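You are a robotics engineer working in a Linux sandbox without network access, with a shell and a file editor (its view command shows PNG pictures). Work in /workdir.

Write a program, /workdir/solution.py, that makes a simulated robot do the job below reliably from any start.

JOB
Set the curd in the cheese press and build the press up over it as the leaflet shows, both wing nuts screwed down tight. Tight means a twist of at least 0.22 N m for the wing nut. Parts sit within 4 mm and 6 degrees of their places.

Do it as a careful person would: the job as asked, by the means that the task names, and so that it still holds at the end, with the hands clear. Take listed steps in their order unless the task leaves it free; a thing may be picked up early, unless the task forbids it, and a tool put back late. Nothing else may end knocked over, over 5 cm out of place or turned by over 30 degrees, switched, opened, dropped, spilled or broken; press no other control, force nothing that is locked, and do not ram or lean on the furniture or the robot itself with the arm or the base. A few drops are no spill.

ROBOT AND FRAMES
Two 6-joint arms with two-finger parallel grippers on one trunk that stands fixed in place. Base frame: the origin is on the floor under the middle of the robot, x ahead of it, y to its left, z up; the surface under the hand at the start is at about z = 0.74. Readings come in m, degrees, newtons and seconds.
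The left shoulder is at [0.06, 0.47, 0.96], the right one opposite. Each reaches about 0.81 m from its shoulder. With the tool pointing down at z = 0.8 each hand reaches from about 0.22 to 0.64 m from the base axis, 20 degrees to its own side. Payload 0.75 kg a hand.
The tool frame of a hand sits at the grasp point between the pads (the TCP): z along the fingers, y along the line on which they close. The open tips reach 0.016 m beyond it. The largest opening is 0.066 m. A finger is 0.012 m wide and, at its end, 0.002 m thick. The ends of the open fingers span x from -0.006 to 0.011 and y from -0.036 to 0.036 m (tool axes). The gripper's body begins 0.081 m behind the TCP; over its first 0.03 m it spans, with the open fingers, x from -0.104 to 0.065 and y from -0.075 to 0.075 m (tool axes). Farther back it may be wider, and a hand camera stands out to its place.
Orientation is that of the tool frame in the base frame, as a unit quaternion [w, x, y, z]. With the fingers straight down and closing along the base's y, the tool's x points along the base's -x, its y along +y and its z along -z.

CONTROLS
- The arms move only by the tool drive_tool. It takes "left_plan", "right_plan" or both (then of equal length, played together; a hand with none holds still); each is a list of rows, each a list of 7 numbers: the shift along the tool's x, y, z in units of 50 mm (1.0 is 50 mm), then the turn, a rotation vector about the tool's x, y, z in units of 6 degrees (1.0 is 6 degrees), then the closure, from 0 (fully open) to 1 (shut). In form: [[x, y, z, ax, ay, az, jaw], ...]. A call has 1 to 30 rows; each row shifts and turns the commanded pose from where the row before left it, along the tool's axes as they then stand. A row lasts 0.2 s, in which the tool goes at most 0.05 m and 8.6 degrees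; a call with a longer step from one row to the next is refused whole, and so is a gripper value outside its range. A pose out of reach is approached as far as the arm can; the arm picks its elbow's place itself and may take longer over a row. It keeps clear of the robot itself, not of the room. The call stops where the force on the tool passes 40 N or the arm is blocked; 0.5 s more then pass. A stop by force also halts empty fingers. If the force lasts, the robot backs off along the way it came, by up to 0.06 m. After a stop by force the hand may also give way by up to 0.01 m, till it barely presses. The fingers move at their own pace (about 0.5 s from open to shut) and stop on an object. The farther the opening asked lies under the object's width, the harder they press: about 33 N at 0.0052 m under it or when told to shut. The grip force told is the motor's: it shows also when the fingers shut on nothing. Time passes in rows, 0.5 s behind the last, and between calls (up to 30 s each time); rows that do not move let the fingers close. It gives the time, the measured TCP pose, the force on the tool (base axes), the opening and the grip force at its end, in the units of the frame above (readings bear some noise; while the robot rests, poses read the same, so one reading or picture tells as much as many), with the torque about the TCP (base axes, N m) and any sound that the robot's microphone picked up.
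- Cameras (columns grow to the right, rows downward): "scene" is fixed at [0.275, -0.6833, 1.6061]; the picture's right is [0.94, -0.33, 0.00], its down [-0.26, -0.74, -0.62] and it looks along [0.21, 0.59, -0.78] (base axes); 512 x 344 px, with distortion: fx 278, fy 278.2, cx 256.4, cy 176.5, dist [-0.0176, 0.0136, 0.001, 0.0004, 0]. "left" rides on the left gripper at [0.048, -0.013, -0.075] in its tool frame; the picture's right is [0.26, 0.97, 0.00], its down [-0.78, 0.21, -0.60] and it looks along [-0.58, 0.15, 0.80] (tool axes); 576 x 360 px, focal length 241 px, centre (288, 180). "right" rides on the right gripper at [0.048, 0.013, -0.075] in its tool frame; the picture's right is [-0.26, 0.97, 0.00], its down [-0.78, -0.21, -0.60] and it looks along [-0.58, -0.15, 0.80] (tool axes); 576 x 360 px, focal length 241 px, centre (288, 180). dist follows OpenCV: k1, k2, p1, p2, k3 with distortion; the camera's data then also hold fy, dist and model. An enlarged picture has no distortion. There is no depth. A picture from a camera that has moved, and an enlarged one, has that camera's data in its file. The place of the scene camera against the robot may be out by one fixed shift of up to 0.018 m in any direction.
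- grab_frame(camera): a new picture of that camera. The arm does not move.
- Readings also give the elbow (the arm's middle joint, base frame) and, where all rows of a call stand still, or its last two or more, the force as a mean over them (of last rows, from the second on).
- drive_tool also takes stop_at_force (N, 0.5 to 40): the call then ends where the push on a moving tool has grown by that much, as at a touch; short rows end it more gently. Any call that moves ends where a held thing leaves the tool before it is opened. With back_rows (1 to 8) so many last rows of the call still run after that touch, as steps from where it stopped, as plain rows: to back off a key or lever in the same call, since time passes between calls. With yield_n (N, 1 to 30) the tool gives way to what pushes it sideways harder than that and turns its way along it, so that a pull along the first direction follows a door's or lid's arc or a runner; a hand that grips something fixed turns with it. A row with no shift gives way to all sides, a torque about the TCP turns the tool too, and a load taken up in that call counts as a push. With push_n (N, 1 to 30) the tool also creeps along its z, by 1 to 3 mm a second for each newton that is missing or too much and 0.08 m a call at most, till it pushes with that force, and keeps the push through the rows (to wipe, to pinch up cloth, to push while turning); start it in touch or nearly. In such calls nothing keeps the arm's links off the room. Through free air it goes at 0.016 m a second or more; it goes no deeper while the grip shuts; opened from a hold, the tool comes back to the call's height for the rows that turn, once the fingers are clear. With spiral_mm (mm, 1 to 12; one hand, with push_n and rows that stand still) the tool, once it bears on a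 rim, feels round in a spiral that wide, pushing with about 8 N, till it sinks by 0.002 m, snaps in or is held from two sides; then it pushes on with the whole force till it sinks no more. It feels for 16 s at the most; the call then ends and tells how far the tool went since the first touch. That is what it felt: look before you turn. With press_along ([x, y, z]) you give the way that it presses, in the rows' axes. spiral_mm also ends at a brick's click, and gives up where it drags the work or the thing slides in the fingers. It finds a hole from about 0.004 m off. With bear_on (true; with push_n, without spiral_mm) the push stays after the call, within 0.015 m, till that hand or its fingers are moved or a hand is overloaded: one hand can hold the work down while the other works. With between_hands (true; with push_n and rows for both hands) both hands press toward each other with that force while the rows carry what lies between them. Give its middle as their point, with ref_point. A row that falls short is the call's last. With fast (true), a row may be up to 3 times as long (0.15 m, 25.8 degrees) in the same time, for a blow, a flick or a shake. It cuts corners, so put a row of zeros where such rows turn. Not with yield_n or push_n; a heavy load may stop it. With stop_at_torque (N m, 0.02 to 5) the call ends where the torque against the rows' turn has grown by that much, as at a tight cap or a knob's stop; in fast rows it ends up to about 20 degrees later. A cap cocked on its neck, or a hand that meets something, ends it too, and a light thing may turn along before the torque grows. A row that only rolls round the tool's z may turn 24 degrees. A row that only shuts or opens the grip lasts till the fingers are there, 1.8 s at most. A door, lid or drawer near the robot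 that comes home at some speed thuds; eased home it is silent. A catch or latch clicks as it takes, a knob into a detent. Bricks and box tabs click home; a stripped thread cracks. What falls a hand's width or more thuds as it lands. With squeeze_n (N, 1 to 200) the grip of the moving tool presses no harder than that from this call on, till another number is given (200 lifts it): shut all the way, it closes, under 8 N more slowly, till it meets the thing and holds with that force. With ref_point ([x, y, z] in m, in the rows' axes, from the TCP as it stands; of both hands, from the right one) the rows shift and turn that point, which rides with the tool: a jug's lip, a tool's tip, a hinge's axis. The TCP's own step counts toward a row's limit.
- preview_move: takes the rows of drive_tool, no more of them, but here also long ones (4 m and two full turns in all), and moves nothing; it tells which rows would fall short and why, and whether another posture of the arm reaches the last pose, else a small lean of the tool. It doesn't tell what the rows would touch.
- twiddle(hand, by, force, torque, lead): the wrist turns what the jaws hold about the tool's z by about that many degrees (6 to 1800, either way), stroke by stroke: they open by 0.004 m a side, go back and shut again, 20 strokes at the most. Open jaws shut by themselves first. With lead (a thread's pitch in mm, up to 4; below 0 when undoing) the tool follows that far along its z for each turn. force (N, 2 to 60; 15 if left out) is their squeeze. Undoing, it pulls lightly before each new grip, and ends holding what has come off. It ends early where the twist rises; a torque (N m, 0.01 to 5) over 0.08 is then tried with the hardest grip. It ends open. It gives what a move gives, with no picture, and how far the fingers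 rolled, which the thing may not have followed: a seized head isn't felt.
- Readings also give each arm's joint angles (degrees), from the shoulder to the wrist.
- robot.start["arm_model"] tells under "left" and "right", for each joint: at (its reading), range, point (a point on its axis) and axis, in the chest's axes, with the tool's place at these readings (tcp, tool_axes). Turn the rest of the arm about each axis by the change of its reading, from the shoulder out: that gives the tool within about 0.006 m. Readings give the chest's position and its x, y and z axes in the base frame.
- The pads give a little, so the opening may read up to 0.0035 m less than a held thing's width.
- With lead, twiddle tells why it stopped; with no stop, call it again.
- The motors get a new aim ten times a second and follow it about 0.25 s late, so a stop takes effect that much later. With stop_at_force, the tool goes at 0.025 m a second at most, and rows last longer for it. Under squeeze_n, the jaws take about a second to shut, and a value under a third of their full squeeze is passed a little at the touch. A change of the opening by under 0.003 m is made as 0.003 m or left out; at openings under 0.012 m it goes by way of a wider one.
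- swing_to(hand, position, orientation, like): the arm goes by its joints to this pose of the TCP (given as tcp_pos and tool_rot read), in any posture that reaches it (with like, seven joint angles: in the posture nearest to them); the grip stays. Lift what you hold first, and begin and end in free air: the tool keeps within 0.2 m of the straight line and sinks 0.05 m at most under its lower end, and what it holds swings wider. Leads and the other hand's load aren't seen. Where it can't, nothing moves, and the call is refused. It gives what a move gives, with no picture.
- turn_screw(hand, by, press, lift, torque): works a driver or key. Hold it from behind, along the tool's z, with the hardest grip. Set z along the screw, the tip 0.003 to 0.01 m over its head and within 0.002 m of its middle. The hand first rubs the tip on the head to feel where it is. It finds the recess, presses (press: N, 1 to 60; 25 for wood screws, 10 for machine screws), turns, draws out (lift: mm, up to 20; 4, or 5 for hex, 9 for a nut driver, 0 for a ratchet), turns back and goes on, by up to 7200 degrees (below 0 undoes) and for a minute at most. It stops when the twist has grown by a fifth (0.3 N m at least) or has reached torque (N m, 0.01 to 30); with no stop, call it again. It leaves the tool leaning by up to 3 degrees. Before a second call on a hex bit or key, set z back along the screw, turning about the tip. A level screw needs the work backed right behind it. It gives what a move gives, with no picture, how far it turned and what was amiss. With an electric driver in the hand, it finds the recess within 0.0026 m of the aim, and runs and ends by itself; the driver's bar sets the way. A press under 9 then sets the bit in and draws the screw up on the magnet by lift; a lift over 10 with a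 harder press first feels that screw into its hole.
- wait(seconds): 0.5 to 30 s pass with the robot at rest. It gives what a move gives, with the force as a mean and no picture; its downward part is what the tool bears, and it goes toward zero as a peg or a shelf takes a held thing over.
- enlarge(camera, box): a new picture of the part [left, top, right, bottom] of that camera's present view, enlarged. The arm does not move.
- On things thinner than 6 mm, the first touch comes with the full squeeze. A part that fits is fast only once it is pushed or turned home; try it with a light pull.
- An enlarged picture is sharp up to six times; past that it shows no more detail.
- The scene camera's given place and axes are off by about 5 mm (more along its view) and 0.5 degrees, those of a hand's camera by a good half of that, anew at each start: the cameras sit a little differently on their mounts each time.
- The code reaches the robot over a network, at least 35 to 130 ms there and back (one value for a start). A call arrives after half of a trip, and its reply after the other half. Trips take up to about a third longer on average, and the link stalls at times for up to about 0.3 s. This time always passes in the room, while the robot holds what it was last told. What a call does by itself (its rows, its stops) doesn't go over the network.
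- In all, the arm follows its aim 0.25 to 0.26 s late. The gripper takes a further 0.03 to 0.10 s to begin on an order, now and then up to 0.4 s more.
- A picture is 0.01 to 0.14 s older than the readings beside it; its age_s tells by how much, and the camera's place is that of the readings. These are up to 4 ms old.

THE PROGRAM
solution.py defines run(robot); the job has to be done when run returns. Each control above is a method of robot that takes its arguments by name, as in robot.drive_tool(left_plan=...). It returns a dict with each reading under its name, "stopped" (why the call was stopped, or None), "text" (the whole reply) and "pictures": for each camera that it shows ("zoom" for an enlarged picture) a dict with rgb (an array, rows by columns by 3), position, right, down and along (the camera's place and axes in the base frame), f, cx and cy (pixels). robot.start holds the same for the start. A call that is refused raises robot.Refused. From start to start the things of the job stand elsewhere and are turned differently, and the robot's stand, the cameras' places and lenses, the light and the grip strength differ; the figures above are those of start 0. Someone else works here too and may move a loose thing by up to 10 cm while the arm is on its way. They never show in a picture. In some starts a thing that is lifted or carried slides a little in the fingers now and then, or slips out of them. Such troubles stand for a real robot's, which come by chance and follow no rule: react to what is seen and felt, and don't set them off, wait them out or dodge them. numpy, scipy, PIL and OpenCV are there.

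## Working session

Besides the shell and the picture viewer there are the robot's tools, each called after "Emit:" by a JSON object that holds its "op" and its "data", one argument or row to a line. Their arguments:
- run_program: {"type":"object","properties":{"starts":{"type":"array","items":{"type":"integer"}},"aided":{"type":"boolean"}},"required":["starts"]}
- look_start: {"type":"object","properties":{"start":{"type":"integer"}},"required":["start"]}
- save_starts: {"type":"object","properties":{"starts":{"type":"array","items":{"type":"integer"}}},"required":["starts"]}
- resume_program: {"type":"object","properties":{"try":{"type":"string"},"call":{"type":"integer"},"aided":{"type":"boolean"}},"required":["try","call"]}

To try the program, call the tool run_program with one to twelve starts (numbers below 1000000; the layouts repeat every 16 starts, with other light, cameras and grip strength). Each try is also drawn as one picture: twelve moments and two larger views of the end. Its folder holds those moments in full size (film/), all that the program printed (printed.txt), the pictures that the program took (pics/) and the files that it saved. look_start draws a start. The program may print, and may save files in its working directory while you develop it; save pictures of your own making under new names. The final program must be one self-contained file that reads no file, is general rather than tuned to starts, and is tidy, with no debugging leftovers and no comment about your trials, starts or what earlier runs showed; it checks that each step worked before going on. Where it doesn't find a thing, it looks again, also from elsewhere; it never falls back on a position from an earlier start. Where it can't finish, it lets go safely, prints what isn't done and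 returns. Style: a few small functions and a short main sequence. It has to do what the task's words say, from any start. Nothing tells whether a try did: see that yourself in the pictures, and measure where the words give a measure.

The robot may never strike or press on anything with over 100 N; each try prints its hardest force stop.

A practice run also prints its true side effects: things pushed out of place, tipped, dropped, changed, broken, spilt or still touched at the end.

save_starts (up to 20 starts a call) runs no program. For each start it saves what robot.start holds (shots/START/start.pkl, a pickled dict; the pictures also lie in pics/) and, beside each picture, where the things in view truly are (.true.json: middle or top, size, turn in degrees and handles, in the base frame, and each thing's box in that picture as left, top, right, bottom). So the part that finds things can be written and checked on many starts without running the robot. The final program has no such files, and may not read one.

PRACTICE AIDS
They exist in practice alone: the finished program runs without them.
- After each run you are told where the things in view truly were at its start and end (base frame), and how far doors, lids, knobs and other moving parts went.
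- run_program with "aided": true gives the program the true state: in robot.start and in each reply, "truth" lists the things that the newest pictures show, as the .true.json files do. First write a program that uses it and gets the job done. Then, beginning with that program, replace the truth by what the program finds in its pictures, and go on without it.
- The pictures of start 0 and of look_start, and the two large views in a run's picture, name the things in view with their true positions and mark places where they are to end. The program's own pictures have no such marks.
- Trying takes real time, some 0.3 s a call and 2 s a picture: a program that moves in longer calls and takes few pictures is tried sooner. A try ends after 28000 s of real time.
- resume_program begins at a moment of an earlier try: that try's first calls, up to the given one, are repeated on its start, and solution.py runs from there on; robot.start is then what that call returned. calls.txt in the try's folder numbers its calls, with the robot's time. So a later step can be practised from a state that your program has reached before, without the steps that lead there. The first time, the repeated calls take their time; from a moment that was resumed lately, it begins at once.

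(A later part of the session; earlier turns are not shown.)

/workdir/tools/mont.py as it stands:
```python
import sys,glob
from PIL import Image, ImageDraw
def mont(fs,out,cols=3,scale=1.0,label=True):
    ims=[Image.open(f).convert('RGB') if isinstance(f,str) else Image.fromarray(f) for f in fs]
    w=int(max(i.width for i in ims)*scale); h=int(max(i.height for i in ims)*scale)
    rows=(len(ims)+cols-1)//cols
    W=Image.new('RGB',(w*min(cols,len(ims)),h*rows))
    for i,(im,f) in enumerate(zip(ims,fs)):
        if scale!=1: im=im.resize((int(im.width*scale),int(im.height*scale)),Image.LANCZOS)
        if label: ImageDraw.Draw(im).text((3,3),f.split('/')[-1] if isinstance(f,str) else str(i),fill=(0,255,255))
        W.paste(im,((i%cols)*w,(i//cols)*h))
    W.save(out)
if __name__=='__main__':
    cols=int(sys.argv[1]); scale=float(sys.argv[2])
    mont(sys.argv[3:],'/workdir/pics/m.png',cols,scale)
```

```bash
cd /workdir; R=runs/046_start68; ls $R | grep -E "^o0?(207|208|209|210|211|212|213|219|231|232|235|236)_" ; python3 tools/mont.py 4 0.8 $(ls $R/o*{207,208,210,211,213,231,232,236}_*.jpg | sort); head -60 $R/log.txt | cut -c1-220; cat src/f_cal.py
```

```text
o0207_washer.jpg
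o0208_washer.jpg
o0209_washer.jpg
o0210_base.jpg
o0211_base.jpg
o0212_washer.jpg
o0213_washer.jpg
o0219_washer.jpg
o0231_washer.jpg
o0232_washer.jpg
o0235_board.jpg
o0236_board.jpg
  o0 leaflet 0.45 [ 0.78 -0.26  0.74] -82
  o0 picked base ['0.62(374,45,1)', '0.59(375,42,0)', '0.27(317,86,-0)', '0.19(758,188,-0)', '0.16(414,86,-0)']
tall [('base', '[374.  45.   0.] tilt 0 yaw 89'), ('leaflet', '[ 755. -264.    0.] tilt 0 yaw -82')] call 6
calibrated left 13 [373.  48.   0.] tilt 0 yaw 89 [ 0.    0.48 -0.51  3.02  1.69  1.2 ] call 36
calibrated right 13 [368.  41.   0.] tilt 0 yaw 89 [ 2.12  0.48  0.16 -7.28  0.36 -2.75] call 72
  o0 leaflet 0.48 [ 0.76 -0.26  0.74] -82
leaflet [ 764. -264.    0.] tilt 0 yaw -82 [([0.766, -0.258, 0.873], -83.0)] call 80
  o0 picked board ['0.52(553,-229,-1)', '0.30(552,-207,-1)', '0.29(163,373,0)', '0.29(550,-178,-1)', '0.27(554,-254,-1)']
  o2 board match 0.61 step [ 1.54  0.68 -3.51  0.16  0.95 -0.09] call 123
  o0 picked board ['0.47(557,-234,-2)', '0.45(554,-223,-5)', '0.31(560,-286,-0)', '0.23(452,-233,-0)', '0.20(602,-239,1)']
  close board [ 553. -229.   10.] -> ['board 1.74 [ 555. -228.    0.] tilt 0 yaw -87'] call 123
  o0 picked dish ['0.82(384,283,1)', '0.28(647,393,-1)', '0.23(695,185,-0)', '0.19(547,-170,8)', '0.18(197,-91,-0)']
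  o4 dish match 0.77 step [-0.42  0.36 -1.84 -0.47 -0.33  0.01] call 128
  o0 picked dish ['0.77(384,283,-1)', '0.34(398,301,-0)', '0.10(363,212,71)', '0.10(326,407,2)', '0.09(358,236,70)']
  close dish [384. 283.  13.] -> ['dish 1.71 [384. 283.  -1.] tilt 0 yaw -0'] call 128
  o0 picked hoop ['0.77(697,185,-0)', '0.42(360,283,-1)', '0.41(386,285,-0)', '0.40(381,283,8)', '0.39(362,280,25)']
  o6 hoop match 0.78 step [-0.54  0.39 -0.51  0.19 -0.2   0.  ] call 132
  o0 picked hoop ['0.78(696,185,-1)', '0.15(671,196,-2)', '0.14(669,188,-1)', '0.12(692,218,-1)', '0.12(697,215,-2)']
  close hoop [697. 185.  37.] -> ['hoop 1.73 [696. 185.  -1.] tilt 0 yaw 0'] call 132
  o0 picked follower ['0.77(645,398,1)', '0.37(384,280,9)', '0.25(388,260,25)', '0.23(374,304,25)', '0.21(362,297,25)']
  o8 follower match 0.82 step [ 0.33 -0.42 -1.58  0.63 -0.21 -0.  ] call 136
  o0 picked follower ['0.82(646,398,-1)', '0.16(663,403,1)', '0.13(660,384,2)', '0.11(662,377,0)', '0.09(645,382,-0)']
  close follower [645. 398.  17.] -> ['follower 1.83 [646. 398.  -1.] tilt 0 yaw -0'] call 136
  o0 picked bar ['0.74(368,-236,1)', '0.67(274,-292,0)', '0.55(363,-218,1)', '0.38(198,-62,0)', '0.32(198,-43,0)']
  o10 bar match 0.89 step [ 0.73 -0.45 -2.66  0.06  1.81 -0.02] call 141
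  o0 picked bar ['0.88(368,-237,-2)', '0.61(276,-293,0)', '0.49(285,-295,2)', '0.32(415,-240,-0)', '0.32(371,-224,15)']
  close bar [ 367. -236.   10.] -> ['bar 1.61 [ 368. -237.   -2.] tilt 1 yaw 105'] call 141
  o12 bar match 0.84 step [-1.31  0.51 -2.22  0.09  0.85  0.62] call 145
  o0 picked bar ['0.84(273,-291,-2)', '0.31(365,-242,16)', '0.30(300,-222,16)', '0.27(257,-292,-1)', '0.24(256,-285,16)']
  close bar [ 274. -292.    9.] -> ['bar 1.53 [ 273. -291.   -2.] tilt 1 yaw 85'] call 145
  o0 picked block ['0.73(215,-303,22)', '0.69(215,-293,22)', '0.67(212,-436,22)', '0.64(349,422,-0)', '0.58(196,-271,22)']
  o14 block match 0.39 step [-3.09  7.94 -2.59 -0.   -6.45 -0.15] call 149
  o0 picked block ['0.40(167,-295,22)', '0.39(167,-329,21)', '0.20(192,-331,0)', '0.15(191,-252,0)', '0.12(192,-257,1)']
  close block [ 193. -303.   26.] -> ['block 0.90 [ 167. -295.   22.] tilt 94 yaw 180'] call 149
  o16 block match 0.40 step [ 3.78  1.55 -3.67 -0.04  6.31  0.01] call 153
  o0 picked block ['0.26(176,-459,21)', '0.20(176,-396,24)', '0.13(269,-397,16)', '0.08(243,-453,1)', '0.07(206,-513,1)']
  close block [ 190. -436.   24.] -> ['block 0.90 [ 216. -434.   18.] tilt 77 yaw 180'] call 153
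  o18 block match 0.63 step [-0.24  0.45 -0.92  0.36  0.96  0.01] call 158
  o0 picked block ['0.63(349,422,-1)', '0.25(334,402,23)', '0.14(356,414,-0)', '0.11(315,393,-0)', '0.10(408,381,-0)']
  close block [349. 422.  22.] -> ['block 1.39 [349. 422.  -1.] tilt 0 yaw 0'] call 158
  o0 picked washer ['0.76(579,-247,16)', '0.73(580,-247,16)', '0.68(582,-302,16)', '0.66(582,-302,17)', '0.31(627,22,0)']
  o20 washer match 0.86 step [ 0.83 -0.33 -3.38  2.36  1.3   0.05] call 163
  o0 picked washer ['0.86(580,-247,13)', '0.86(583,-302,13)', '0.81(583,-302,13)', '0.46(581,-247,13)', '0.40(580,-247,13)']
  o0 picked spring ['0.15(596,-264,14)', '0.13(567,-298,17)', '0.10(577,-249,8)', '0.09(574,-251,-0)', '0.08(578,-299,-2)']
  o0 picked nut ['0.15(596,-248,19)', '0.10(585,-256,16)', '0.10(601,-258,9)', '0.08(574,-260,9)', '0.06(582,-302,9)']
  close washer [ 579. -247.   18.] -> ['washer 1.92 [ 580. -247.   16.] tilt 0 yaw -0'] call 163
  o0 picked spring ['0.41(443,-342,0)', '0.38(207,-82,-0)', '0.38(626,25,0)', '0.30(339,354,25)', '0.28(338,354,17)']
  o22 spring match 0.42 step [ 2.27 -0.29 -2.56  0.99  1.15 -0.03] call 167
  o0 picked washer ['0.25(448,-340,1)', '0.25(447,-341,4)', '0.24(448,-341,8)', '0.20(442,-388,1)', '0.18(445,-364,-2)']
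  o0 picked spring ['0.43(445,-342,-2)', '0.26(454,-347,-3)', '0.20(450,-319,6)', '0.15(451,-316,9)', '0.09(436,-390,-1)']
  o0 picked nut ['0.22(446,-342,0)', '0.21(448,-342,21)', '0.20(432,-332,9)', '0.16(435,-330,7)', '0.15(441,-372,-0)']
  close spring [ 443. -341.   20.] -> ['spring 1.47 [ 445. -342.   -3.] tilt 0 yaw 0'] call 167
  o24 spring match 0.09 step [-0.47 -0.81 -1.54  1.15 -3.14 -0.06] call 171
  o0 picked washer ['0.17(258,-91,1)', '0.16(172,-104,-1)', '0.16(202,-53,-1)', '0.15(151,-126,9)', '0.14(200,-76,-0)']
  o0 picked spring ['0.22(232,-114,4)', '0.17(206,-31,-1)', '0.17(204,-113,-1)', '0.14(192,-129,1)', '0.12(234,-28,-0)']
  o0 picked nut ['0.16(150,-122,0)', '0.14(206,-114,-0)', '0.13(141,-105,12)', '0.13(165,-107,-0)', '0.12(142,-111,15)']
  close spring [207. -82.  20.] -> ['spring 0.70 [ 232. -114.    5.] tilt 50 yaw 9'] call 171
  o26 nut match 0.13 step [-2.8  -5.07 -0.59  2.04 -1.49  2.24] call 175
  o0 picked washer ['0.28(456,-402,7)', '0.23(441,-396,3)', '0.22(432,-390,7)', '0.22(446,-341,2)', '0.20(440,-390,1)']
  o0 picked spring ['0.22(436,-348,9)', '0.19(443,-343,14)', '0.19(432,-351,19)', '0.14(442,-401,1)', '0.08(463,-382,5)']


# ---------------------------------------------------------------- measuring the arms' flaws

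def sight_base(view, guess, doubt):
    """The base's pose in one view, if the guess is up to doubt (degrees) off; also its knowledge and match."""
    starts = [start for spin, rise in itertools.product(np.linspace(-doubt, doubt, 5), (-3, 0, 3))
              for start in slide(PLATE, shift(0, 0, rise * doubt * MM) @ guess @ turn(Z, spin), view, view.focal * doubt / 40, 2)]
    spread, fits = spread_of(5 * doubt, 5 * doubt, doubt, doubt), []
    for _, pose in best(starts, 4):
        pose, _ = refine(PLATE, pose, [view], spread, guess, (8, 6, 4, 3, 2))
        pose, knowledge = refine(BASE, pose, [view], spread, guess, (8, 6, 5, 4, 3, 2, 2))
        fits.append((match(BASE, pose, [view]), pose, knowledge))
    return best(fits)[0]


def sight_fingers(view, tool, opening):
    """The tool's pose as the fingers show it in one view; also its knowledge and match."""
    solids, view.screens = fingers(opening), [Thing("hand", tool, knuckles(opening))]
    ray = unit(place_of(tool) - view.eye)
    starts = [slide(solids, shift(*ray * depth) @ tool, view, view.focal / 9)[0] for depth in np.arange(-12, 13, 2) * MM]
    fits = [refine(solids, pose, [view], spread_of(5, 5, 0.4, 0.4), tool) for _, pose in best(starts, 3)]
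    return best([(match(solids, pose, [view]), pose, knowledge) for pose, knowledge in fits])[0]


def note_sighting(arm, view, pose, knowledge, of_base):
    doubt = np.linalg.inv(knowledge + np.eye(6)) + spread_of(0.3, 0.3, 0.1, 0.1) ** 2
    arm.sightings.append((of_base, arm.readings, view.camera, pose, np.linalg.cholesky(np.linalg.inv(doubt)).T))


def calibrate(arms, base):
    """Finds the arms' flaws and the base's pose that explain all sightings best. Gives the pose."""
    def unpack(values):
        return (values[3:].reshape(len(arms), -1) * FLAW_SPREAD,
                shift(*place_of(base)[:2] + 0.1 * values[:2], TABLE) @ turn(Z, heading(base) + 30 * values[2]))

    def misfits(values):
        flaws, pose = unpack(values)
        for arm, own in zip(arms, flaws):
            cameras = arm.camera(np.array([sighting[1] for sighting in arm.sightings]).reshape(-1, 6), own)
            for (of_base, _, believed, seen, weight), camera in zip(arm.sightings, cameras):
                relative = inverse(camera) @ pose if of_base else inverse(nudged(camera_mount(arm.side), own[9:]))
                yield weight @ step_between(seen, believed @ relative)

    fit = optimize.least_squares(lambda values: np.concatenate([values, *misfits(values)]),
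                                 np.zeros(3 + len(arms) * len(FLAW_SPREAD)), loss="soft_l1", ftol=1e-4)
    flaws, pose = unpack(fit.x)
    for arm, own in zip(arms, flaws):
        arm.flaws = own
    return pose
```

View /workdir/pics/m.png

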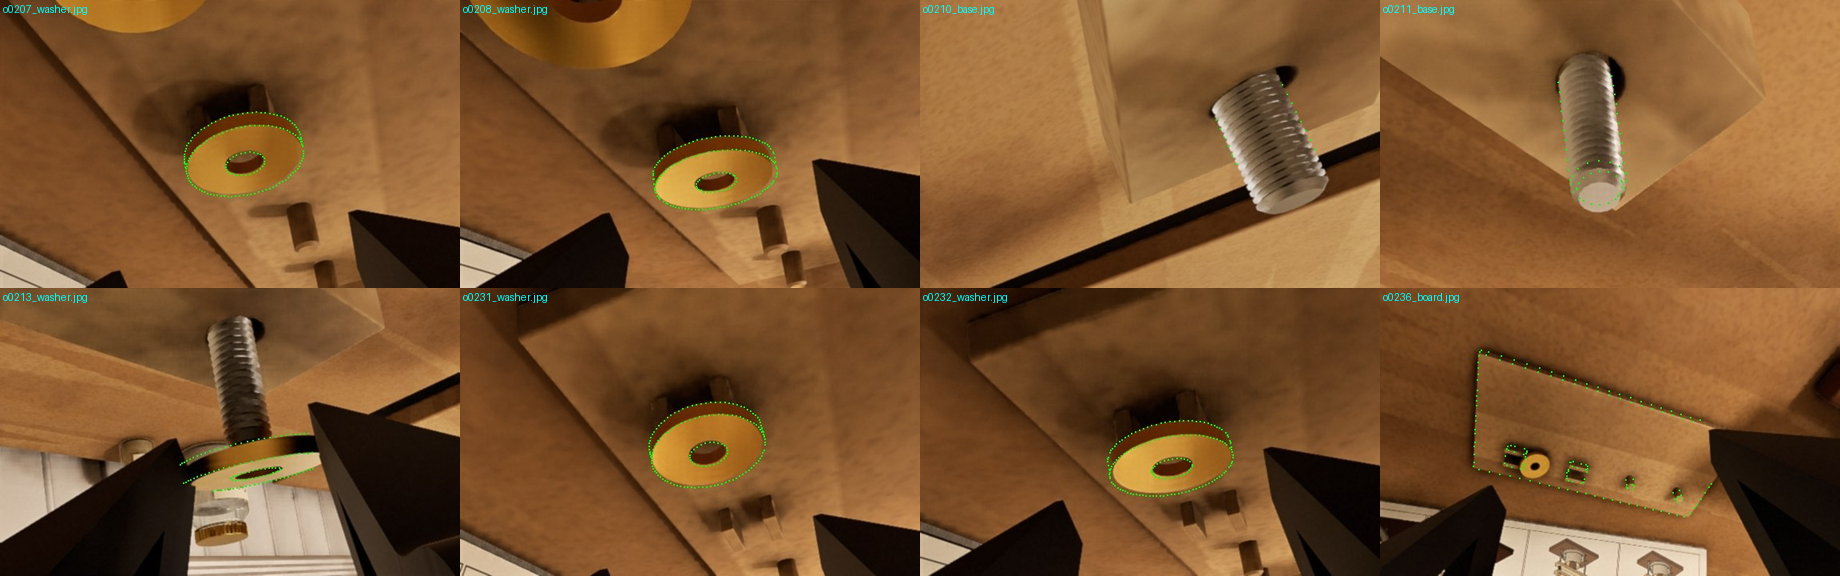

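```bash
cd /workdir; cat src/e_arm.py src/h_survey.py; cat src/d_kin.py
```

```text
# ---------------------------------------------------------------- an arm

# What sets the true hand apart from its readings: offsets of the six joints (degrees), a shift of the shoulder,
# and a step of the camera on its mount.
FLAW_SPREAD = np.r_[1.5, 1.5, 1.5, 3, 3, 3, 3 * MM, 3 * MM, 1 * MM, [5 * MM] * 3, [0.25] * 3]


def play(angles):
    """How far each joint trails its aim, through friction."""
    return np.array([0.3, 0.45 + 0.4 * abs(math.sin(math.radians(angles[1]))), 0.38, 0.08, 0.15, 0.15])


def in_steps(shoulder, corners, stride):
    """Joint angles along straight lines between the corners, so close that the tool goes a stride (m) at most.
    The straighter the arm, the slower its elbow and shoulder go, as their drag then reads as a great force."""
    path = []
    for start, end in zip(corners, corners[1:]):
        poses = links(shoulder, np.linspace(start, end, 9))[-1]
        spins = Rotation.from_matrix(poses[1:, :3, :3] @ np.swapaxes(poses[:-1, :3, :3], 1, 2)).magnitude()
        count = max(8 * length(np.diff(poses[:, :3, 3], axis=0)).max() / stride,
                    8 * np.degrees(spins).max() / min(300 * stride + 2, 7 + 30 * stride),
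                    abs(end - start)[2] / max(0.12 * min(start[2], end[2]), 2),
                    (start - end)[1] / max((max(start[2], end[2]) / 32) ** 2, 0.4))
        path.extend(np.linspace(start, end, int(count) + 2)[1:])


class Arm:
    """One arm with its gripper and camera. Poses and angles are true ones, unless they are called readings."""

    def __init__(self, robot, side):
        self.robot, self.side, self.flaws, self.sightings = robot, side, 0 * FLAW_SPREAD, []
        self.closure, self.load, self.sag, self.floor = 0.0, None, np.zeros(6), TABLE
        self.rest = shift(*SHOULDERS[side]) @ turn(Z, -75 * np.sign(SHOULDERS[side][1])) @ shift(0.21, 0, 0.14) @ turn(Y, 180)
        self.read(robot.start)
        self.aim = self.readings

    def read(self, reply):
        pose = shift(*reply[self.side + "_tcp_pos"])
        pose[:3, :3] = Rotation.from_quat(np.roll(reply[self.side + "_tool_rot"], -1)).as_matrix()
        self.readings, self.opening = angles_for(SHOULDERS[self.side], pose), reply[self.side + "_opening"]
        self.force, self.torque = (np.array(reply[self.side + name]) for name in ("_force", "_torque"))
        self.reply = reply
        if self.load:
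            self.load[0].pose = self.pose @ self.load[1]

    @property
    def shoulder(self):
        return SHOULDERS[self.side] + self.flaws[6:9]

    @property
    def angles(self):
        return self.readings + self.flaws[:6]

    @property
    def pose(self):
        return links(self.shoulder, self.angles)[-1]

    def body(self):
        poses = links(self.shoulder, self.angles)
        return [Thing("hand", poses[5], PALM + fingers(self.opening) + knuckles(self.opening)),
                *(Thing("limb", pose, [Tube(45, -300, 0)]) for pose in poses[1:3])]

    def camera(self, readings, flaws):
        tool = links(SHOULDERS[self.side] + flaws[6:9], readings + flaws[:6])[-1]
        return tool @ nudged(camera_mount(self.side), flaws[9:])

    def send(self, orders, **options):
        """Plays rows, each given as joint readings to aim at and a closure. Tells whether nothing stopped the arm."""
        for first in range(0, len(orders), 30):
            rows = []
            for aim, self.closure in orders[first:first + 30]:
                before, after = links(self.shoulder, np.array([self.aim, aim]))[-1]
                step = step_between(np.eye(4), inverse(before) @ after).round(7)
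                rows.append([float(value) for value in (*step[:3] / 0.05, *step[3:] / 6, self.closure)])
                self.aim = aim
            self.read(self.robot.drive_tool(**{self.side + "_plan": rows}, **options))
            if self.reply["stopped"] or "out of reach" in self.reply["text"]:
                self.aim = self.readings
                STAND.margin += 3 * MM * ("robot's body" in self.reply["text"])
                if self.load and "left the tool" in (self.reply["stopped"] or ""):
                    thing, self.load = self.load[0], None
                    raise lost(thing, "slipped out of the fingers")
                return False
        return True

    def drive(self, corners, stride, learn=0.6, **options):
        """Goes through the corners (joint angles), each joint's aim leading it by its play.
        Of what it misses them by, it takes a share for the arm's sag; in touch with things that share is to be 0."""
        corners = np.array(corners) - self.flaws[:6]
        corners[:, 2] = np.maximum(corners[:, 2], 11)
        aims, reached, ways = [self.aim], self.readings, np.zeros(6)
        for wanted in in_steps(self.shoulder, [self.readings, *corners], stride):
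            moves = abs(wanted - reached) > 0.06
            ways, reached = np.where(moves, np.sign(wanted - reached), ways), np.where(moves, wanted, reached)
            aims.append(reached + ways * play(reached) - self.sag)
        aims = [aim for pair in zip(aims, aims[1:]) for aim in in_steps(self.shoulder, pair, 0.048)]
        done = self.send([(aim, self.closure) for aim in aims], **options)
        if done:
            self.sag = np.clip(self.sag + learn * (self.readings - reached), -3, 3)
        return done

    def glide(self, poses, stride=0.01, **options):
        """Goes in straight lines from where the tool is through the poses."""
        path = []
        for start, end in zip([self.pose, *poses], poses):
            step = step_between(start, end)
            count = int(max(length(step[:3]) / stride, length(step[3:]) / 4)) + 1
            path += [nudged(start, step * part / count) for part in range(1, count + 1)]
        corners = angles_for(self.shoulder, np.array(path))
        if abs(np.diff(corners, axis=0, prepend=[self.angles])).max() > 40 or corners[:, 2].min() < 3 or corners[-1, 4] < 8:
            raise Trouble(f"the {self.side} arm cannot go straight there")
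        return self.drive(corners, 0.02, **options)

    def settle(self, pose, within=1.2 * MM):
        """Brings the tool to the pose in free air, most exactly in the level."""
        for learn in (0.5, 0.4, 0.3, 0.25, 0.2, 0.2):
            went = self.glide([pose], 0.006, learn=learn)
            if not went or length(step_between(self.pose, pose) * [1, 1, 0.3, 0.4 * MM, 0.4 * MM, 0.4 * MM]) < within:
                break

    def grip(self, opening, **options):
        self.closure = 1 - min(opening / 0.066, 1)
        self.read(self.robot.drive_tool(**{self.side + "_plan": [[0] * 6 + [self.closure]] * 2}, **options))

    def view(self, points):
        """A picture, enlarged round the points."""
        view = enlarged(self.robot, self.side, self.camera(self.readings, self.flaws), FOCAL, FRAME, points)
        view.screens = [Thing("hand", self.pose, fingers(self.opening) + knuckles(self.opening))]
        return view


# ---------------------------------------------------------------- finding the things

COUNTS = {"board": 1, "dish": 1, "hoop": 1, "follower": 1, "bar": 2, "block": 1, "washer": 2, "spring": 2, "nut": 2}
SMALL = ("washer", "spring", "nut")
LEAST_MATCH = collections.defaultdict(lambda: 0.45, base=0.35, leaflet=0.35, board=0.35, bar=0.55, spring=0.29, nut=0.36)
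BEYOND_DOUBT = 1.33  # times the least match
TILES = np.array([(x, y, TABLE) for y in np.arange(-0.5, 0.51, 0.2) for x in (0.28, 0.46, 0.63)])
TILE = np.array(list(itertools.product((-0.15, 0, 0.15), (-0.15, 0, 0.15), [0.03])))
PARTS_HEIGHT, TALLEST, ATTEMPTS = 0.08, 0.27, 8


def may_rest(thing, things):
    """Whether the thing is clear of the others, and lies on the table or on one of them."""
    lowered = apply(thing.pose, np.r_[skin_points(thing.kind), [0 * Z]]) - 5 * MM * Z
    borne = lowered[:, 2].min() < TABLE + MM or gaps(lowered, 0, things) < MM
    apart = all(length(middle_of(thing) - middle_of(other)) > 12 * MM for other in things if other.kind != "base")
    return borne and apart and gaps(apply(thing.pose, outer_points(thing.kind)), 0, things) > -3.5 * MM


def settled(thing, things):
    """The likeliest pose of a thing that was seen at about this one: level if it nearly is, and just touching what bears it."""
    if thing.kind == "board":
        return on_table(thing.pose)
    pose = shift(*place_of(thing.pose)) @ turn(Z, heading(thing.pose)) if thing.kind in SMALL and tilt(thing.pose) < 13 else thing.pose
    rises = np.arange(6, -6.1, -0.5) * MM
    points = apply(pose, skin_points(thing.kind)) + rises[:, None, None] * Z
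    first_touch = np.argmax(np.minimum(gaps(points, 0, things), points[..., 2].min(1) - TABLE) < 0.25 * MM)
    return shift(0, 0, rises[first_touch]) @ pose if first_touch and thing.kind in SMALL else pose


def pick_out(mosaic, kind, things, count, odd=False):
    """What may be things of the kind, beside the known ones, with their matches: the best first."""
    heights, found, guesses = levels(things, mosaic.area) if kind in COUNTS and kind != "board" else [TABLE], [], []
    for index, family in enumerate(stances(kind, odd)):
        poses = [pose for height in heights for pose in mosaic.candidates(kind, family, height, 150)]
        fitting = ((score, index > 0, Thing(kind, pose)) for score, pose in best(poses, len(poses)) if may_rest(Thing(kind, pose), things))
        guesses += itertools.islice(fitting, 2 if odd and index else count)
    for _, leaning, thing in [guess for group in (False, True) for guess in best([guess for guess in guesses if guess[1] == group], count)]:
        shares, views = zip(*best([(view.shows(points_on(thing)).mean(), view) for view in mosaic.views], 4))
        score, thing.pose = locate(thing, [thing.pose], views, spread_of(mosaic.pitch / MM, 1 + odd, 8 if leaning else 3, 5), 2)
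        found.append((score * min(shares[0] / 0.7, 1) * may_rest(thing, things), thing))
    return best(found, count)


def close_finds(bench, thing, kinds):
    """What things of the kinds seem to lie at about a thing's place, from close up, and how many times their least match they have."""
    size = length(np.subtract(*bounds(thing.solids)))
    others = [other for other in without(bench.things, thing) if not (thing.fitted and other.fitted)]
    views = [view.of(thing) for view in views_of(bench, thing, margin=0.02 + 0.05 * size)]
    mosaic = Mosaic(views, corners_of(thing, 0.04 + 0.2 * size), max(1.2 * MM, size / 150))
    score, pose = locate(thing, [thing.pose], views, spread_of(4, 2, 5, 6))
    fits = [(score, Thing(thing.kind, pose)), *(fit for kind in kinds for fit in pick_out(mosaic, kind, others, 5, odd=True))]
    for _, other in fits:
        other.pose = settled(other, others)
    return [((score - 3 * max(length(middle_of(other) - middle_of(thing)) - size, 0)) / LEAST_MATCH[other.kind], other) for score, other in fits]


def examine(bench, thing):
    """Measures a known thing from close up, though it may have been shifted or lie otherwise. Tells whether it is there."""
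    clearness, seen = best(close_finds(bench, thing, [thing.kind]))[0]
    if clearness > 1 and thing is bench.base:
        bench.move_press(seen.pose if abs(step_between(thing.pose, seen.pose)[5]) < 90 else seen.pose @ turn(Z, 180))
    elif clearness > 1:
        thing.pose = seen.pose
    return clearness > 1


def scene_view(bench, points):
    picture, camera = bench.robot.grab_frame(camera="scene")["pictures"]["scene"], np.eye(4)
    camera[:3] = np.transpose([picture[name] for name in ("right", "down", "along", "position")])
    view = enlarged(bench.robot, "scene", camera, picture["f"], np.array(picture["rgb"].shape[1::-1]), points)
    view.screens = [STAND, *bench.arms[0].body(), *bench.arms[1].body()]
    return view


def overviews(bench):
    """Views of the whole table: by turns the scene camera's, and a hand's from high above."""
    points = np.array(list(itertools.product((0.25, 0.5, 0.8), (-0.55, 0, 0.25), (TABLE, TABLE + TALLEST))))
    for arm in 3 * bench.arms:
        yield scene_view(bench, points)
        go(bench, arm, vantages(arm, points, [], (0.45, 0.7), (40, 85), 3))
        yield look(bench, arm, points)


def spot_leaflet(views, middle, reach, pitch):
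    """The score and the pose, within reach of the middle, with which the four sides of the leaflet's face best suit the views."""
    face, steps, fits = SHAPES["leaflet"][0].corners[[0, 3, 5, 2]], np.arange(-reach, reach, pitch), []
    points, spots = np.linspace(face, np.roll(face, 1, 0), 18, axis=1), middle + list(itertools.product(steps[abs(steps) < 0.25], steps, [0]))
    masks = [view.shows(view.eye + 0.9 * view.ray(view.pixels()), 4).astype(np.float32) for view in views]
    for stance in (turn(Z, yaw) for yaw in range(-120, -59, 2)):
        total = count = 0
        for view, mask in zip(views, masks):
            pixels, blur = view.project(spots[:, None, None] + apply(stance, points)), 0.6 * pitch * view.focal / length(view.eye - middle)
            seen, normals = sample(mask, pixels), unit(pixels[:, :, -1:] - pixels[:, :, :1])[..., ::-1] * [1, -1]
            total, count = total + view.agreement(pixels, normals, blur) * seen, count + seen
        scores = np.sqrt(np.maximum((total / np.maximum(count, 1)).mean(-1), 0)).mean(-1) ** 2
        fits.append((scores.max(), shift(*spots[scores.argmax()]) @ stance))
    return best(fits)[0]


def find_tall_things(bench):
    """Finds the press's base and the leaflet roughly. The more views there have been, the less clear the best of them need be."""
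    bases, leaflets = [], []
    for count, view in enumerate(overviews(bench)):
        leaflets.append(spot_leaflet([view], np.array([0.7, 0, TABLE]), 0.6, 0.008))
        leaflet_match, pose = best(leaflets)[0]
        leaflet = Thing("leaflet", shift(-0.025) @ pose)
        bases += pick_out(Mosaic([view], TABLE_TOP, 5 * MM), "base", [leaflet], 12)
        base_match, base = best([(score * may_rest(base, [leaflet]), base) for score, base in bases])[0]
        if min(base_match, leaflet_match) > 0.36 - 0.01 * count:
            bench.things, bench.base, base.pose, base.fitted = [base, leaflet], base, on_table(base.pose), True
            return
    raise Trouble("the press's base or the leaflet is not to be found")


def measure_leaflet(bench):
    """Measures the leaflet from close up. Till then it is taken to stand somewhat nearer than it seemed."""
    leaflet = bench.all("leaflet")[0]
    views = [view.of(leaflet) for _ in range(2) for view in views_of(bench, leaflet, margin=0.06)]
    score, pose = spot_leaflet(views, place_of(leaflet.pose) + 0.025 * X, 0.08, 0.004)
    if score < LEAST_MATCH["leaflet"]:
        raise Trouble("the leaflet is not where it seemed")
    leaflet.pose = pose


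def missing(bench):
    return [kind for kind, count in COUNTS.items() if len(bench.all(kind)) < count]


def tile_view(bench, spot):
    arm = nearest_arm(bench, spot)
    visit(bench, arm, vantages(arm, spot + TILE, bench.around(arm), (0.3, 0.45), (50, 90), 3))
    return look(bench, arm, spot + TILE)


def leads(bench, mosaic, kind):
    """What may be a missing thing: by its shape, or for a small one by any sign that something lies there."""
    may_have_fallen = kind in SIDE_GRIPS and bool(bench.tries)
    fits = [thing for score, thing in pick_out(mosaic, kind, bench.things, 14, may_have_fallen)[:5] if score > 0.75 * LEAST_MATCH[kind]]
    yield from fits[:2]
    if kind in SMALL:
        for _, spot in itertools.islice(busy_spots(mosaic.views, bench.things), 6):
            yield Thing("nut", shift(*spot - 8 * MM * Z))
    yield from fits[2:]


def adopt(bench, views, finds, least):
    """Takes the finds that are clear enough for missing things, the clearest first."""
    for clearness, thing in best(finds, len(finds)):
        if clearness > least and thing.kind in missing(bench) and may_rest(thing, bench.things):
            bench.things.append(thing)
            for view in views:
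                view.screens.append(thing)


def survey(bench, *rounds, hunches=()):
    """Looks at the hunches and then at rounds of spots until all parts are found, and follows up each lead from close up.
    Doubtful finds count only in the last rounds."""
    views, finds, tried = [], [], []
    bench.keep_above(PARTS_HEIGHT)
    for thing in (thing for thing in hunches if thing.kind in missing(bench)):
        finds += close_finds(bench, thing, [thing.kind])
        adopt(bench, views, finds, BEYOND_DOUBT)
    for index, spots in enumerate(rounds):
        if not missing(bench) or not len(spots):
            continue
        views += [tile_view(bench, spot) for spot in spots]
        mosaic = Mosaic(views, TABLE_TOP, 2 * MM)
        for kind in (kind for kind in COUNTS if kind in missing(bench)):
            kinds = SMALL if kind in SMALL else [kind]
            for thing in itertools.takewhile(lambda _: kind in missing(bench), leads(bench, mosaic, kind)):
                new = not any(kind in others and length(middle_of(thing) - spot) < 0.015 for others, spot in tried)
                if new and gaps(middle_of(thing)[None], 0, bench.things) > 0:
                    tried.append((kinds, middle_of(thing)))
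                    finds += close_finds(bench, thing, kinds)
                    adopt(bench, views, finds, BEYOND_DOUBT)
        adopt(bench, views, finds, min(1 + 0.12 * (len(rounds) - 1 - index), BEYOND_DOUBT))
    if missing(bench):
        raise Trouble(f"a {missing(bench)[0]} is not to be found")
    bench.keep_above(0)


def measure_arm(bench, arm):
    """Calibrates an arm and its camera on its own fingers and on the press's base."""
    base, count = bench.base, 0
    for opening in (0.04, 0.05, 0.066):
        arm.grip(opening)
        view = arm.view(apply(arm.pose, np.array(list(itertools.product((-15, 15), (-50, 50), (-10, 30)))) * MM))
        score, pose, knowledge = sight_fingers(view, arm.pose, arm.opening)
        if score > 0.35:
            note_sighting(arm, view, pose, knowledge, False)
    for tool in vantages(arm, points_on(base), bench.around(arm), (0.27, 0.45), (35, 85), 16):
        if count < 10:
            go(bench, arm, [tool, arm.pose])
            view = look(bench, arm, corners_of(base, 0.04 if count < 2 else 0.01)).of(base)
            score, pose, knowledge = sight_base(view, base.pose, 7 if count < 3 else 3)
            if score > 0.48:
                note_sighting(arm, view, pose, knowledge, True)
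                base.pose, count = calibrate([other for other in bench.arms if other.sightings], base.pose), count + 1
    if count < 5:
        raise Trouble(f"the {arm.side} camera does not find the base")


# ---------------------------------------------------------------- the arms' kinematics (joint angles in degrees)

SHOULDERS = {"left": np.array([0.06, 0.47, 0.96]), "right": np.array([0.06, -0.47, 0.96])}
UPPER_ARM, FOREARM, HAND = 0.3058, 0.3, 0.1997
JOINTS = [(Z, 0), (Y, UPPER_ARM), (Y, FOREARM), (Z, 0), (Y, 0), (Z, HAND)]


def turns(axis, degrees):
    """Rotation matrices about one axis for an array of angles."""
    across, angles = np.cross(np.eye(3), axis), np.radians(degrees)[..., None, None]
    return np.eye(3) + np.sin(angles) * across + (1 - np.cos(angles)) * across @ across


def links(shoulder, angles):
    """The pose at the end of each link, for one set of angles or an array of them. The last is the tool's."""
    pose, poses = np.tile(shift(*shoulder), (*np.shape(angles)[:-1], 1, 1)), []
    for (axis, reach), angle in zip(JOINTS, np.moveaxis(angles, -1, 0)):
        pose = pose.copy()
        pose[..., :3, :3] = pose[..., :3, :3] @ turns(axis, angle)
        pose[..., :3, 3] += reach * pose[..., :3, 2]
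        poses.append(pose)
    return poses


def angles_for(shoulder, poses):
    """The joint angles that give tool poses, elbow up. Out of reach, the arm is stretched toward them."""
    wrist = poses[..., :3, 3] - HAND * poses[..., :3, 2] - shoulder
    span = np.clip(length(wrist), 0.05, UPPER_ARM + FOREARM)
    waist = np.degrees(np.arctan2(wrist[..., 1], wrist[..., 0]))
    elbow = np.arccos(np.clip((span ** 2 - UPPER_ARM ** 2 - FOREARM ** 2) / (2 * UPPER_ARM * FOREARM), -1, 1))
    lean = (np.arctan2(length(wrist[..., :2]), wrist[..., 2])
            - np.arctan2(FOREARM * np.sin(elbow), UPPER_ARM + FOREARM * np.cos(elbow)))
    rest = np.swapaxes(turns(Z, waist) @ turns(Y, np.degrees(lean + elbow)), -1, -2) @ poses[..., :3, :3]
    roll, spin = np.arctan2(rest[..., 1, 2], rest[..., 0, 2]), np.arctan2(rest[..., 2, 1], -rest[..., 2, 0])
    pitch = np.arccos(np.clip(rest[..., 2, 2], -1, 1))
    return np.stack([waist, *np.degrees([lean, elbow, roll, pitch, spin])], -1)
```

```bash
cd /workdir; cat tools/dbg.py; grep -E "PLAN|mouth|TROUBLE|SURVEY|SEAT|calibrated|fitted|CHECK" runs/046_start68/log.txt | cut -c1-170 | head -70
```

```text
# development only: logs by wrapping
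import pickle,time,os,traceback
np.set_printoptions(precision=2,suppress=True,linewidth=200)
N=[0]; U=np.array([1e3,1e3,1e3,1,1,1]); CALLS=[0]; LAST={}; G=globals()
_print=print
def print(*a):
    with open('log.txt','a') as f: _print(*a,file=f)
def overlay(view,items,name):
    im=np.clip(view.colours,0,255).astype(np.uint8).copy()
    for k,(solids,pose) in enumerate(items):
        for u in view.outline(solids,pose,5)[1]:
            x,y=int(round(u[0])),int(round(u[1]))
            if 0<=y<im.shape[0] and 0<=x<im.shape[1]: im[y:y+2,x:x+2]=[(0,255,0),(255,0,255),(0,255,255)][k%3]
    N[0]+=1; cv2.imwrite('o%04d_%s.jpg'%(N[0],name),im[:,:,::-1],[1,88]); return N[0]
def wrap(f):
    inner=G[f.__name__[1:]]; G[f.__name__[1:]]=lambda *a,**k:f(inner,*a,**k)
QUIET=[0]
@wrap
def _locate(f,thing,guesses,views,spread,*a):
    r=f(thing,guesses,views,spread,*a)
    if not QUIET[0]:
        for v in views[-2:]: n=overlay(v.of(thing),[(thing.solids,r[1])],thing.kind)
        print('  o%d'%n,thing.kind,'match %.2f'%r[0],'step',step_between(guesses[0],r[1])*U,'call',CALLS[0])
    return r
@wrap
def _pick_out(f,mosaic,kind,things,*a,**k):
    QUIET[0]+=1; r=f(mosaic,kind,things,*a,**k); QUIET[0]-=1
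    print('  o0 picked',kind,['%.2f(%.0f,%.0f,%.0f)'%(s,*(place_of(t.pose)-TABLE*Z)*1e3) for s,t in r[:5]]); return r
@wrap
def _examine(f,bench,thing):
    p=thing.pose; r=f(bench,thing); print('  examined',thing.kind,r,where(thing),'moved',(place_of(thing.pose-p)*1e3).round(),'call',CALLS[0]); return r
@wrap
def _close_finds(f,bench,thing,kinds):
    r=f(bench,thing,kinds); print('  close',thing.kind,(middle_of(thing)*1e3-[0,0,740]).round(),'->',['%s %.2f %s'%(t.kind,s,where(t)) for s,t in best(r,1)],'call',CALLS[0]); return r
def where(t): return '%s tilt %.0f yaw %.0f'%(((place_of(t.pose)-TABLE*Z)*1e3).round(),tilt(t.pose),heading(t.pose))
@wrap
def _plan_step(f,bench,step):
    t,arm,g,stop=r=f(bench,step); print('PLAN',step.kind,where(t),arm.side,'lean',round(180-tilt(g.pose)),(place_of(g.pose)*1e3).round(),'final' if stop is None else 'via %s'%place_of(stop),'call',CALLS[0]); return r
@wrap
def _look_at_load(f,bench,arm,slip,swings=(0,)):
    s=f(bench,arm,slip,swings)
    if slip==.5: t=arm.load[0]; print('  sink %.1f'%foot_height(t),(step_between(LAST['mouth'],t.pose)*U)[[0,1,3,4,5]],'F',arm.force,'m %.2f'%s,'o%d'%N[0],'call',CALLS[0])
    return s
@wrap
def _find_mouth(f,bench,arm,step):
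    m=LAST['mouth']=f(bench,arm,step); print('  mouth',place_of(m-at_height(bench,step,step.entry))*1e3,'q',arm.angles.round()); checkpoint(bench,'mouth',step=STEPS.index(step),mouth=m); return m
@wrap
def _check_seat(f,bench,thing,step):
    try: f(bench,thing,step)
    finally: report(bench.robot)
@wrap
def _sight_on_press(f,bench,thing,guesses):
    f(bench,thing,guesses); print('  sighted',thing.kind,'foot %.1f'%foot_height(thing),(apply(inverse(bench.base.pose),place_of(thing.pose))*1e3).round(1),'tilt %.1f'%tilt(thing.pose),'o%d'%N[0])
@wrap
def _persist(f,bench,action,*a,**k):
    if action is G['fit_part']: checkpoint(bench,'step',step=STEPS.index(a[0]))
    if action is G['run_down']: checkpoint(bench,'step',step=12)
    if action is G['tighten']: checkpoint(bench,'step',step=13)
    return f(bench,action,*a,**k)
@wrap
def _pull_press(f,bench,end,way,arm,tool):
    print('PULL',where(bench.base),end,way,arm.side,'expect',(lambda p:(place_of(p),heading(p)))(trailed(bench.base,end,way)[-1]),'call',CALLS[0]); f(bench,end,way,arm,tool); report(bench.robot)
@wrap
def _plan_drag(f,bench,bar):
    r=f(bench,bar); print('DRAG',where(bar),[(a.side,place_of(t),t[:3,2],w) for a,t,w in r],'call',CALLS[0]); return r
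@wrap
def _stroke(f,bench,arm,nut,lean):
    h=heading(nut.pose); z=foot_height(nut); r=f(bench,arm,nut,lean)
    T=[t for t in LAST.get('zoom') or [] if t['name'] in('wing nut','brass washer') and length(np.array(t['centre'][:2])-nut.pose[:2,3])<.02]
    print('  stroke',arm.side,lean,'from z %.1f yaw %.0f'%(z,h),'seen',LAST['seen'],r,'end torque',LAST.get('tq'),'true before',[(round(t['foot_top_z'][0]*1e3-740),t['yaw'],t['tilt']) for t in T],'call',CALLS[0],'t %.0f'%(time.time()-T0)); return r
@wrap
def _look_at_nut(f,bench,arm,nut):
    p=f(bench,arm,nut); LAST['seen']=(step_between(nut.pose,p)*U)[[0,1,2,5]].round(1); return p
@wrap
def _twist_home(f,arm):
    q=arm.angles[5]; r=f(arm); print('  twist',r,arm.torque,'went %.1f'%(arm.angles[5]-q)); return r
@wrap
def _measure_arm(f,bench,arm):
    f(bench,arm); print('calibrated',arm.side,len(arm.sightings),where(bench.base),arm.flaws[:6],'call',CALLS[0])
@wrap
def _find_tall_things(f,bench):
    f(bench); print('tall',[(t.kind,where(t)) for t in bench.things],'call',CALLS[0])
@wrap
def _survey(f,bench,*r,**k):
    try: f(bench,*r,**k)
    finally: compare(bench)
def compare(bench):
    T=bench.robot.truth
    if not T: return print('SURVEY',[(t.kind,where(t)) for t in bench.things if not t.fitted])
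    b=[u for u in T if 'base' in u['name']]; d=(np.array(b[0]['centre'])-place_of(bench.base.pose))*[1,1,0] if b else 0; out=[]
    for t in bench.things:
        c=apply(t.pose,np.mean(bounds(t.solids),0))+d; e=[length((c-u['centre'])[:2])*1e3 for u in T if u['name'].split()[-1]==t.kind]
        if not t.fitted: out.append('%s %s'%(t.kind,'%.0f'%min(e) if e else '?'))
    print('SURVEY errors',', '.join(out),'call',CALLS[0],'t %.0f'%(time.time()-T0))
T0=time.time()
_init=Trouble.__init__
def _new(s,*a): _init(s,*a); print('TROUBLE',*a,'call',CALLS[0],'in',[f.name for f in traceback.extract_stack()[:-1] if f.name[0] not in '_<'][-4:])
Trouble.__init__=_new
CAP=6500
class Cap(Exception): pass
class Spy:
    def __init__(s,r): s.r=r; s.start=r.start; s.Refused=r.Refused; s.truth=r.start.get('truth')
    def __getattr__(s,n):
        def f(*a,**k):
            if time.time()-T0>CAP: print('CAP reached'); raise Cap()
            CALLS[0]+=1; o=getattr(s.r,n)(*a,**k); LAST['reply']=o
            if n=='enlarge': LAST['zoom']=o.get('truth')
            if 'stop_at_torque' in k: LAST['tq']=o[('left' if 'left_plan' in k else 'right')+'_torque'][2]
            if o.get('truth') and n=='grab_frame': s.truth=o['truth']
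            if o.get('stopped'):
                side='left' if 'left_plan' in k else 'right'; print('  STOPPED call',CALLS[0],o['stopped'][:80],'of',len(k.get(side+'_plan',())),o[side+'_tcp_pos'],o[side+'_joint angles'])
            if 'out of reach' in o['text']: print('  SHORT call',CALLS[0],[l for l in o['text'].splitlines() if 'out of reach' in l][0][:300])
            for w in('thud','click','crack','sound','heard'):
                if w in o['text'] : print('  SOUND call',CALLS[0],[l for l in o['text'].splitlines() if w in l][:1]); break
            return o
        return f
def report(robot,base_name='press base'):
    if not robot.truth: return
    robot.grab_frame(camera='scene'); T=robot.truth; b=[t for t in T if t['name']==base_name]
    if not b: return
    b=b[0]; B=shift(*b['centre'][:2],TABLE)@turn(Z,b['yaw'])
    on=sorted([t for t in T if t is not b and (abs(apply(inverse(B),t['centre'])[:2])<[.13,.085]).all()],key=lambda t:t['foot_top_z'][0])
    print('  TRUTH',b['centre'][:2],b['yaw'],*['%s%s/%s'%(t['name'].split()[-1],(apply(inverse(B),[*t['centre'][:2],t['foot_top_z'][0]])*1e3).round().astype(int).tolist(),t['tilt']) for t in on[-3:]],'t %.0f'%(time.time()-T0))
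def checkpoint(bench,tag,**extra):
    arms=[{k:v for k,v in a.__dict__.items() if k not in('robot','reply','load')}|dict(load=a.load and (bench.things.index(a.load[0]),a.load[1])) for a in bench.arms]
    pickle.dump(dict(call=CALLS[0],arms=arms,things=[{k:v for k,v in t.__dict__.items() if k!='solids'} for t in bench.things],extra=extra),open('ck%04d_%s%s.pkl'%(CALLS[0],tag,extra.get('step','')),'wb'))
def restore(bench,c):
    CALLS[0]=c['call']
    for d in c['things']: t=Thing(d['kind'],d['pose']); t.__dict__.update(d); bench.things.append(t)
    bench.base=bench.all('base')[0]
    for a,d in zip(bench.arms,c['arms']): a.__dict__.update(d); a.load=d['load'] and (bench.things[d['load'][0]],d['load'][1])
    return c['extra']
LOOKS=[]
def state(bench):
    return dict(arms=[dict(readings=a.readings,flaws=a.flaws,opening=a.opening,force=a.force,load=a.load and (bench.things.index(a.load[0]),a.load[1])) for a in bench.arms],things=[{k:v for k,v in t.__dict__.items() if k!='solids'} for t in bench.things])
@wrap
def _look(f,bench,arm,points):
    v=f(bench,arm,points); names=[f.name for f in traceback.extract_stack()[:-1] if f.name[0] not in '_<'][-5:]
    with open('looks.pkl','ab') as o: pickle.dump(dict(call=CALLS[0],side=arm.side,by=names,truth=LAST.get('zoom'),**state(bench)),o)
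    return v
@wrap
def _measure_leaflet(f,bench):
    try: f(bench)
    finally: print('leaflet',where(bench.all('leaflet')[0]),[(t['centre'],t['yaw']) for t in LAST.get('zoom') or [] if t['name']=='leaflet'],'call',CALLS[0])
@wrap
def _spot_leaflet(f,*a):
    r=f(*a); print('  o0 leaflet %.2f'%r[0],place_of(r[1]),round(heading(r[1]))); return r
@wrap
def _take_stock(f,bench):
    if not CHECKPOINT: return f(bench)
    import base64; k=restore(bench,pickle.loads(base64.b64decode(CHECKPOINT)))['step']; LAST['skip']=STEPS[:k]
@wrap
def _fit_part(f,bench,step):
    if step not in LAST.get('skip',()): f(bench,step)
@wrap
def _run(f,robot):
    robot=Spy(robot)
    try: f(robot)
    except Cap: G['CAP']+=100
    except Exception: print(traceback.format_exc()); raise
    report(robot); print('END',CALLS,'t %.0f'%(time.time()-T0))
@wrap
def _tip_over(f,bench,thing):
    print('TIP',where(thing),'call',CALLS[0]); f(bench,thing); print('TIPPED',where(thing),'call',CALLS[0])
calibrated left 13 [373.  48.   0.] tilt 0 yaw 89 [ 0.    0.48 -0.51  3.02  1.69  1.2 ] call 36
calibrated right 13 [368.  41.   0.] tilt 0 yaw 89 [ 2.12  0.48  0.16 -7.28  0.36 -2.75] call 72
SURVEY errors leaflet ?, board ?, dish 2, hoop 4, follower 3, bar 2, bar 2, block 2, washer 2, washer 2, spring 1, nut 2, spring 1, nut 1 call 193 t 536
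PLAN dish [384. 283.  -1.] tilt 0 yaw -0 left lean 0 [  4. -68.  24.] final call 193
  mouth [ 0.57 -0.01  0.01] q [-62.  51.  65.   1.  64.  14.]
PLAN hoop [696. 185.  -1.] tilt 0 yaw 0 left lean 30 [ -0. -47.  73.] final call 233
TROUBLE the left arm was stopped on its way call 252 in ['find_mouth', 'carry', 'go', 'travel']
SURVEY errors leaflet ?, board 2, hoop 211, follower 3, bar 2, bar 3, block 3, washer 3, washer 2, spring 1, nut 2, spring 2, nut 1 call 272 t 628
PLAN hoop [541.  40.   0.] tilt 0 yaw -0 left lean 20 [  1. -47.  73.] final call 272
  mouth [-0.36  1.17  0.99] q [-56.  37.  82.  -9.  43.  26.]
PLAN follower [646. 398.  -1.] tilt 0 yaw -0 left lean 10 [ 2.  0. 32.] final call 315
  mouth [-0.2   1.6   1.49] q [-53.  43.  64.  -1.  63.   8.]
PLAN block [349. 422.  -1.] tilt 0 yaw 0 left lean 0 [ 4.  0. 42.] final call 357
  mouth [-0.13  0.71  1.35] q [-54.  51.  47.   0.  83.  -7.]
PLAN bar [ 368. -237.   -2.] tilt 1 yaw 105 right lean 20 [ 7.  0. 19.] final call 398
  mouth [-0.41 -2.4   0.38] q [ 54.  50.  32.  11.  82. 145.]
PLAN spring [626.  24.  -3.] tilt 0 yaw -0 left lean 50 [ 9.  0. 31.] final call 448
  mouth [ 0.38 -1.16  0.33] q [-67.  38.  62.  48.  99.  69.]
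TROUBLE the spring went down beside its rod call 493 in ['persist', 'fit_part', 'put_on', 'seat']
SURVEY errors leaflet ?, board ?, bar 2, washer 2, washer 2, spring 1, nut 2, spring 363, nut 0 call 512 t 899
PLAN spring [372. 300.   9.] tilt 91 yaw -179 left lean 50 [ 9.  0. 31.] final call 512
  mouth [ 1.48 -1.42  0.07] q [-65.  38.  60.  45.  99.  71.]
PLAN spring [ 445. -342.   -3.] tilt 0 yaw 0 right lean 10 [ 5.  0. 36.] final call 577
  mouth [ 0.6  -1.21  0.59] q [  57.   41.   42.  -10.   95. -107.]
PLAN bar [ 273. -291.   -2.] tilt 1 yaw 85 right lean 20 [ 7.  0. 19.] final call 635
TROUBLE the bar is not where it was call 638 in ['fit_part', 'take', 'come_near', 'lost']
SURVEY errors leaflet 5, board 3, washer 3, washer 3, nut 3, nut 1, bar 59 call 657 t 1076
PLAN bar [ 266. -350.   -1.] tilt 1 yaw 86 right lean 20 [-25.   0.  21.] final call 657
  mouth [ 0.69 -2.56 -1.26] q [ 53.  45.  41.  12.  78. -36.]
PLAN washer [ 580. -247.   16.] tilt 0 yaw -0 right lean 40 [-5.  0. 13.] final call 713
  mouth [ 0.7  -4.13  1.39] q [63. 51. 40. -5. 48.  7.]
TROUBLE the right arm cannot go straight there call 784 in ['fit_part', 'put_on', 'seat', 'glide']
SURVEY errors leaflet ?, board ?, washer 219, washer 3, nut 3, nut 1 call 804 t 1263
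PLAN washer [ 583. -302.   16.] tilt 0 yaw 0 right lean 40 [-5.  0. 13.] final call 804
TROUBLE the washer was missed by the fingers call 819 in ['persist', 'fit_part', 'take', 'lost']
SURVEY errors leaflet ?, board ?, washer 218, nut 3, nut 1, washer 17 call 937 t 1556
PLAN washer [ 588. -284.   16.] tilt 0 yaw 0 right lean 40 [-5.  0. 13.] final call 937
TROUBLE the washer is not where it was call 940 in ['fit_part', 'take', 'come_near', 'lost']
SURVEY errors leaflet ?, board ?, washer 219, nut 4, nut 2, washer 16 call 1051 t 1807
PLAN washer [ 584. -286.   13.] tilt 24 yaw 83 right lean 50 [-7.  0. 12.] final call 1051
TROUBLE the washer was missed by the fingers call 1066 in ['persist', 'fit_part', 'take', 'lost']
TROUBLE a washer is not to be found call 1219 in ['run', 'persist', 'recover', 'survey']
SURVEY errors leaflet ?, board ?, washer 218, nut 3, nut 1 call 1219 t 2149
SURVEY errors leaflet ?, board ?, washer 218, nut 3, nut 1, washer 24 call 1347 t 2433
PLAN washer [ 583. -277.    8.] tilt 0 yaw 120 right lean 10 [ 6.  0. 15.] via [ 0.24 -0.06  0.74] call 1347
TROUBLE the washer is not where it was call 1352 in ['fit_part', 'take', 'come_near', 'lost']
SURVEY errors leaflet ?, board ?, washer 219, nut 4, nut 2, washer 26 call 1505 t 2793
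PLAN washer [ 584. -275.    8.] tilt 0 yaw -144 right lean 10 [ 1.  0. 16.] via [ 0.24 -0.06  0.74] call 1505
TROUBLE the washer is not where it was call 1508 in ['fit_part', 'take', 'come_near', 'lost']
SURVEY errors leaflet ?, board ?, washer 218, nut 3, nut 1, washer 26 call 1673 t 3178
PLAN washer [ 582. -275.   12.] tilt 19 yaw -143 right lean 10 [ 1.  0. 16.] via [ 0.24 -0.06  0.74] call 1673
TROUBLE the washer was missed by the fingers call 1686 in ['persist', 'fit_part', 'take', 'lost']
```

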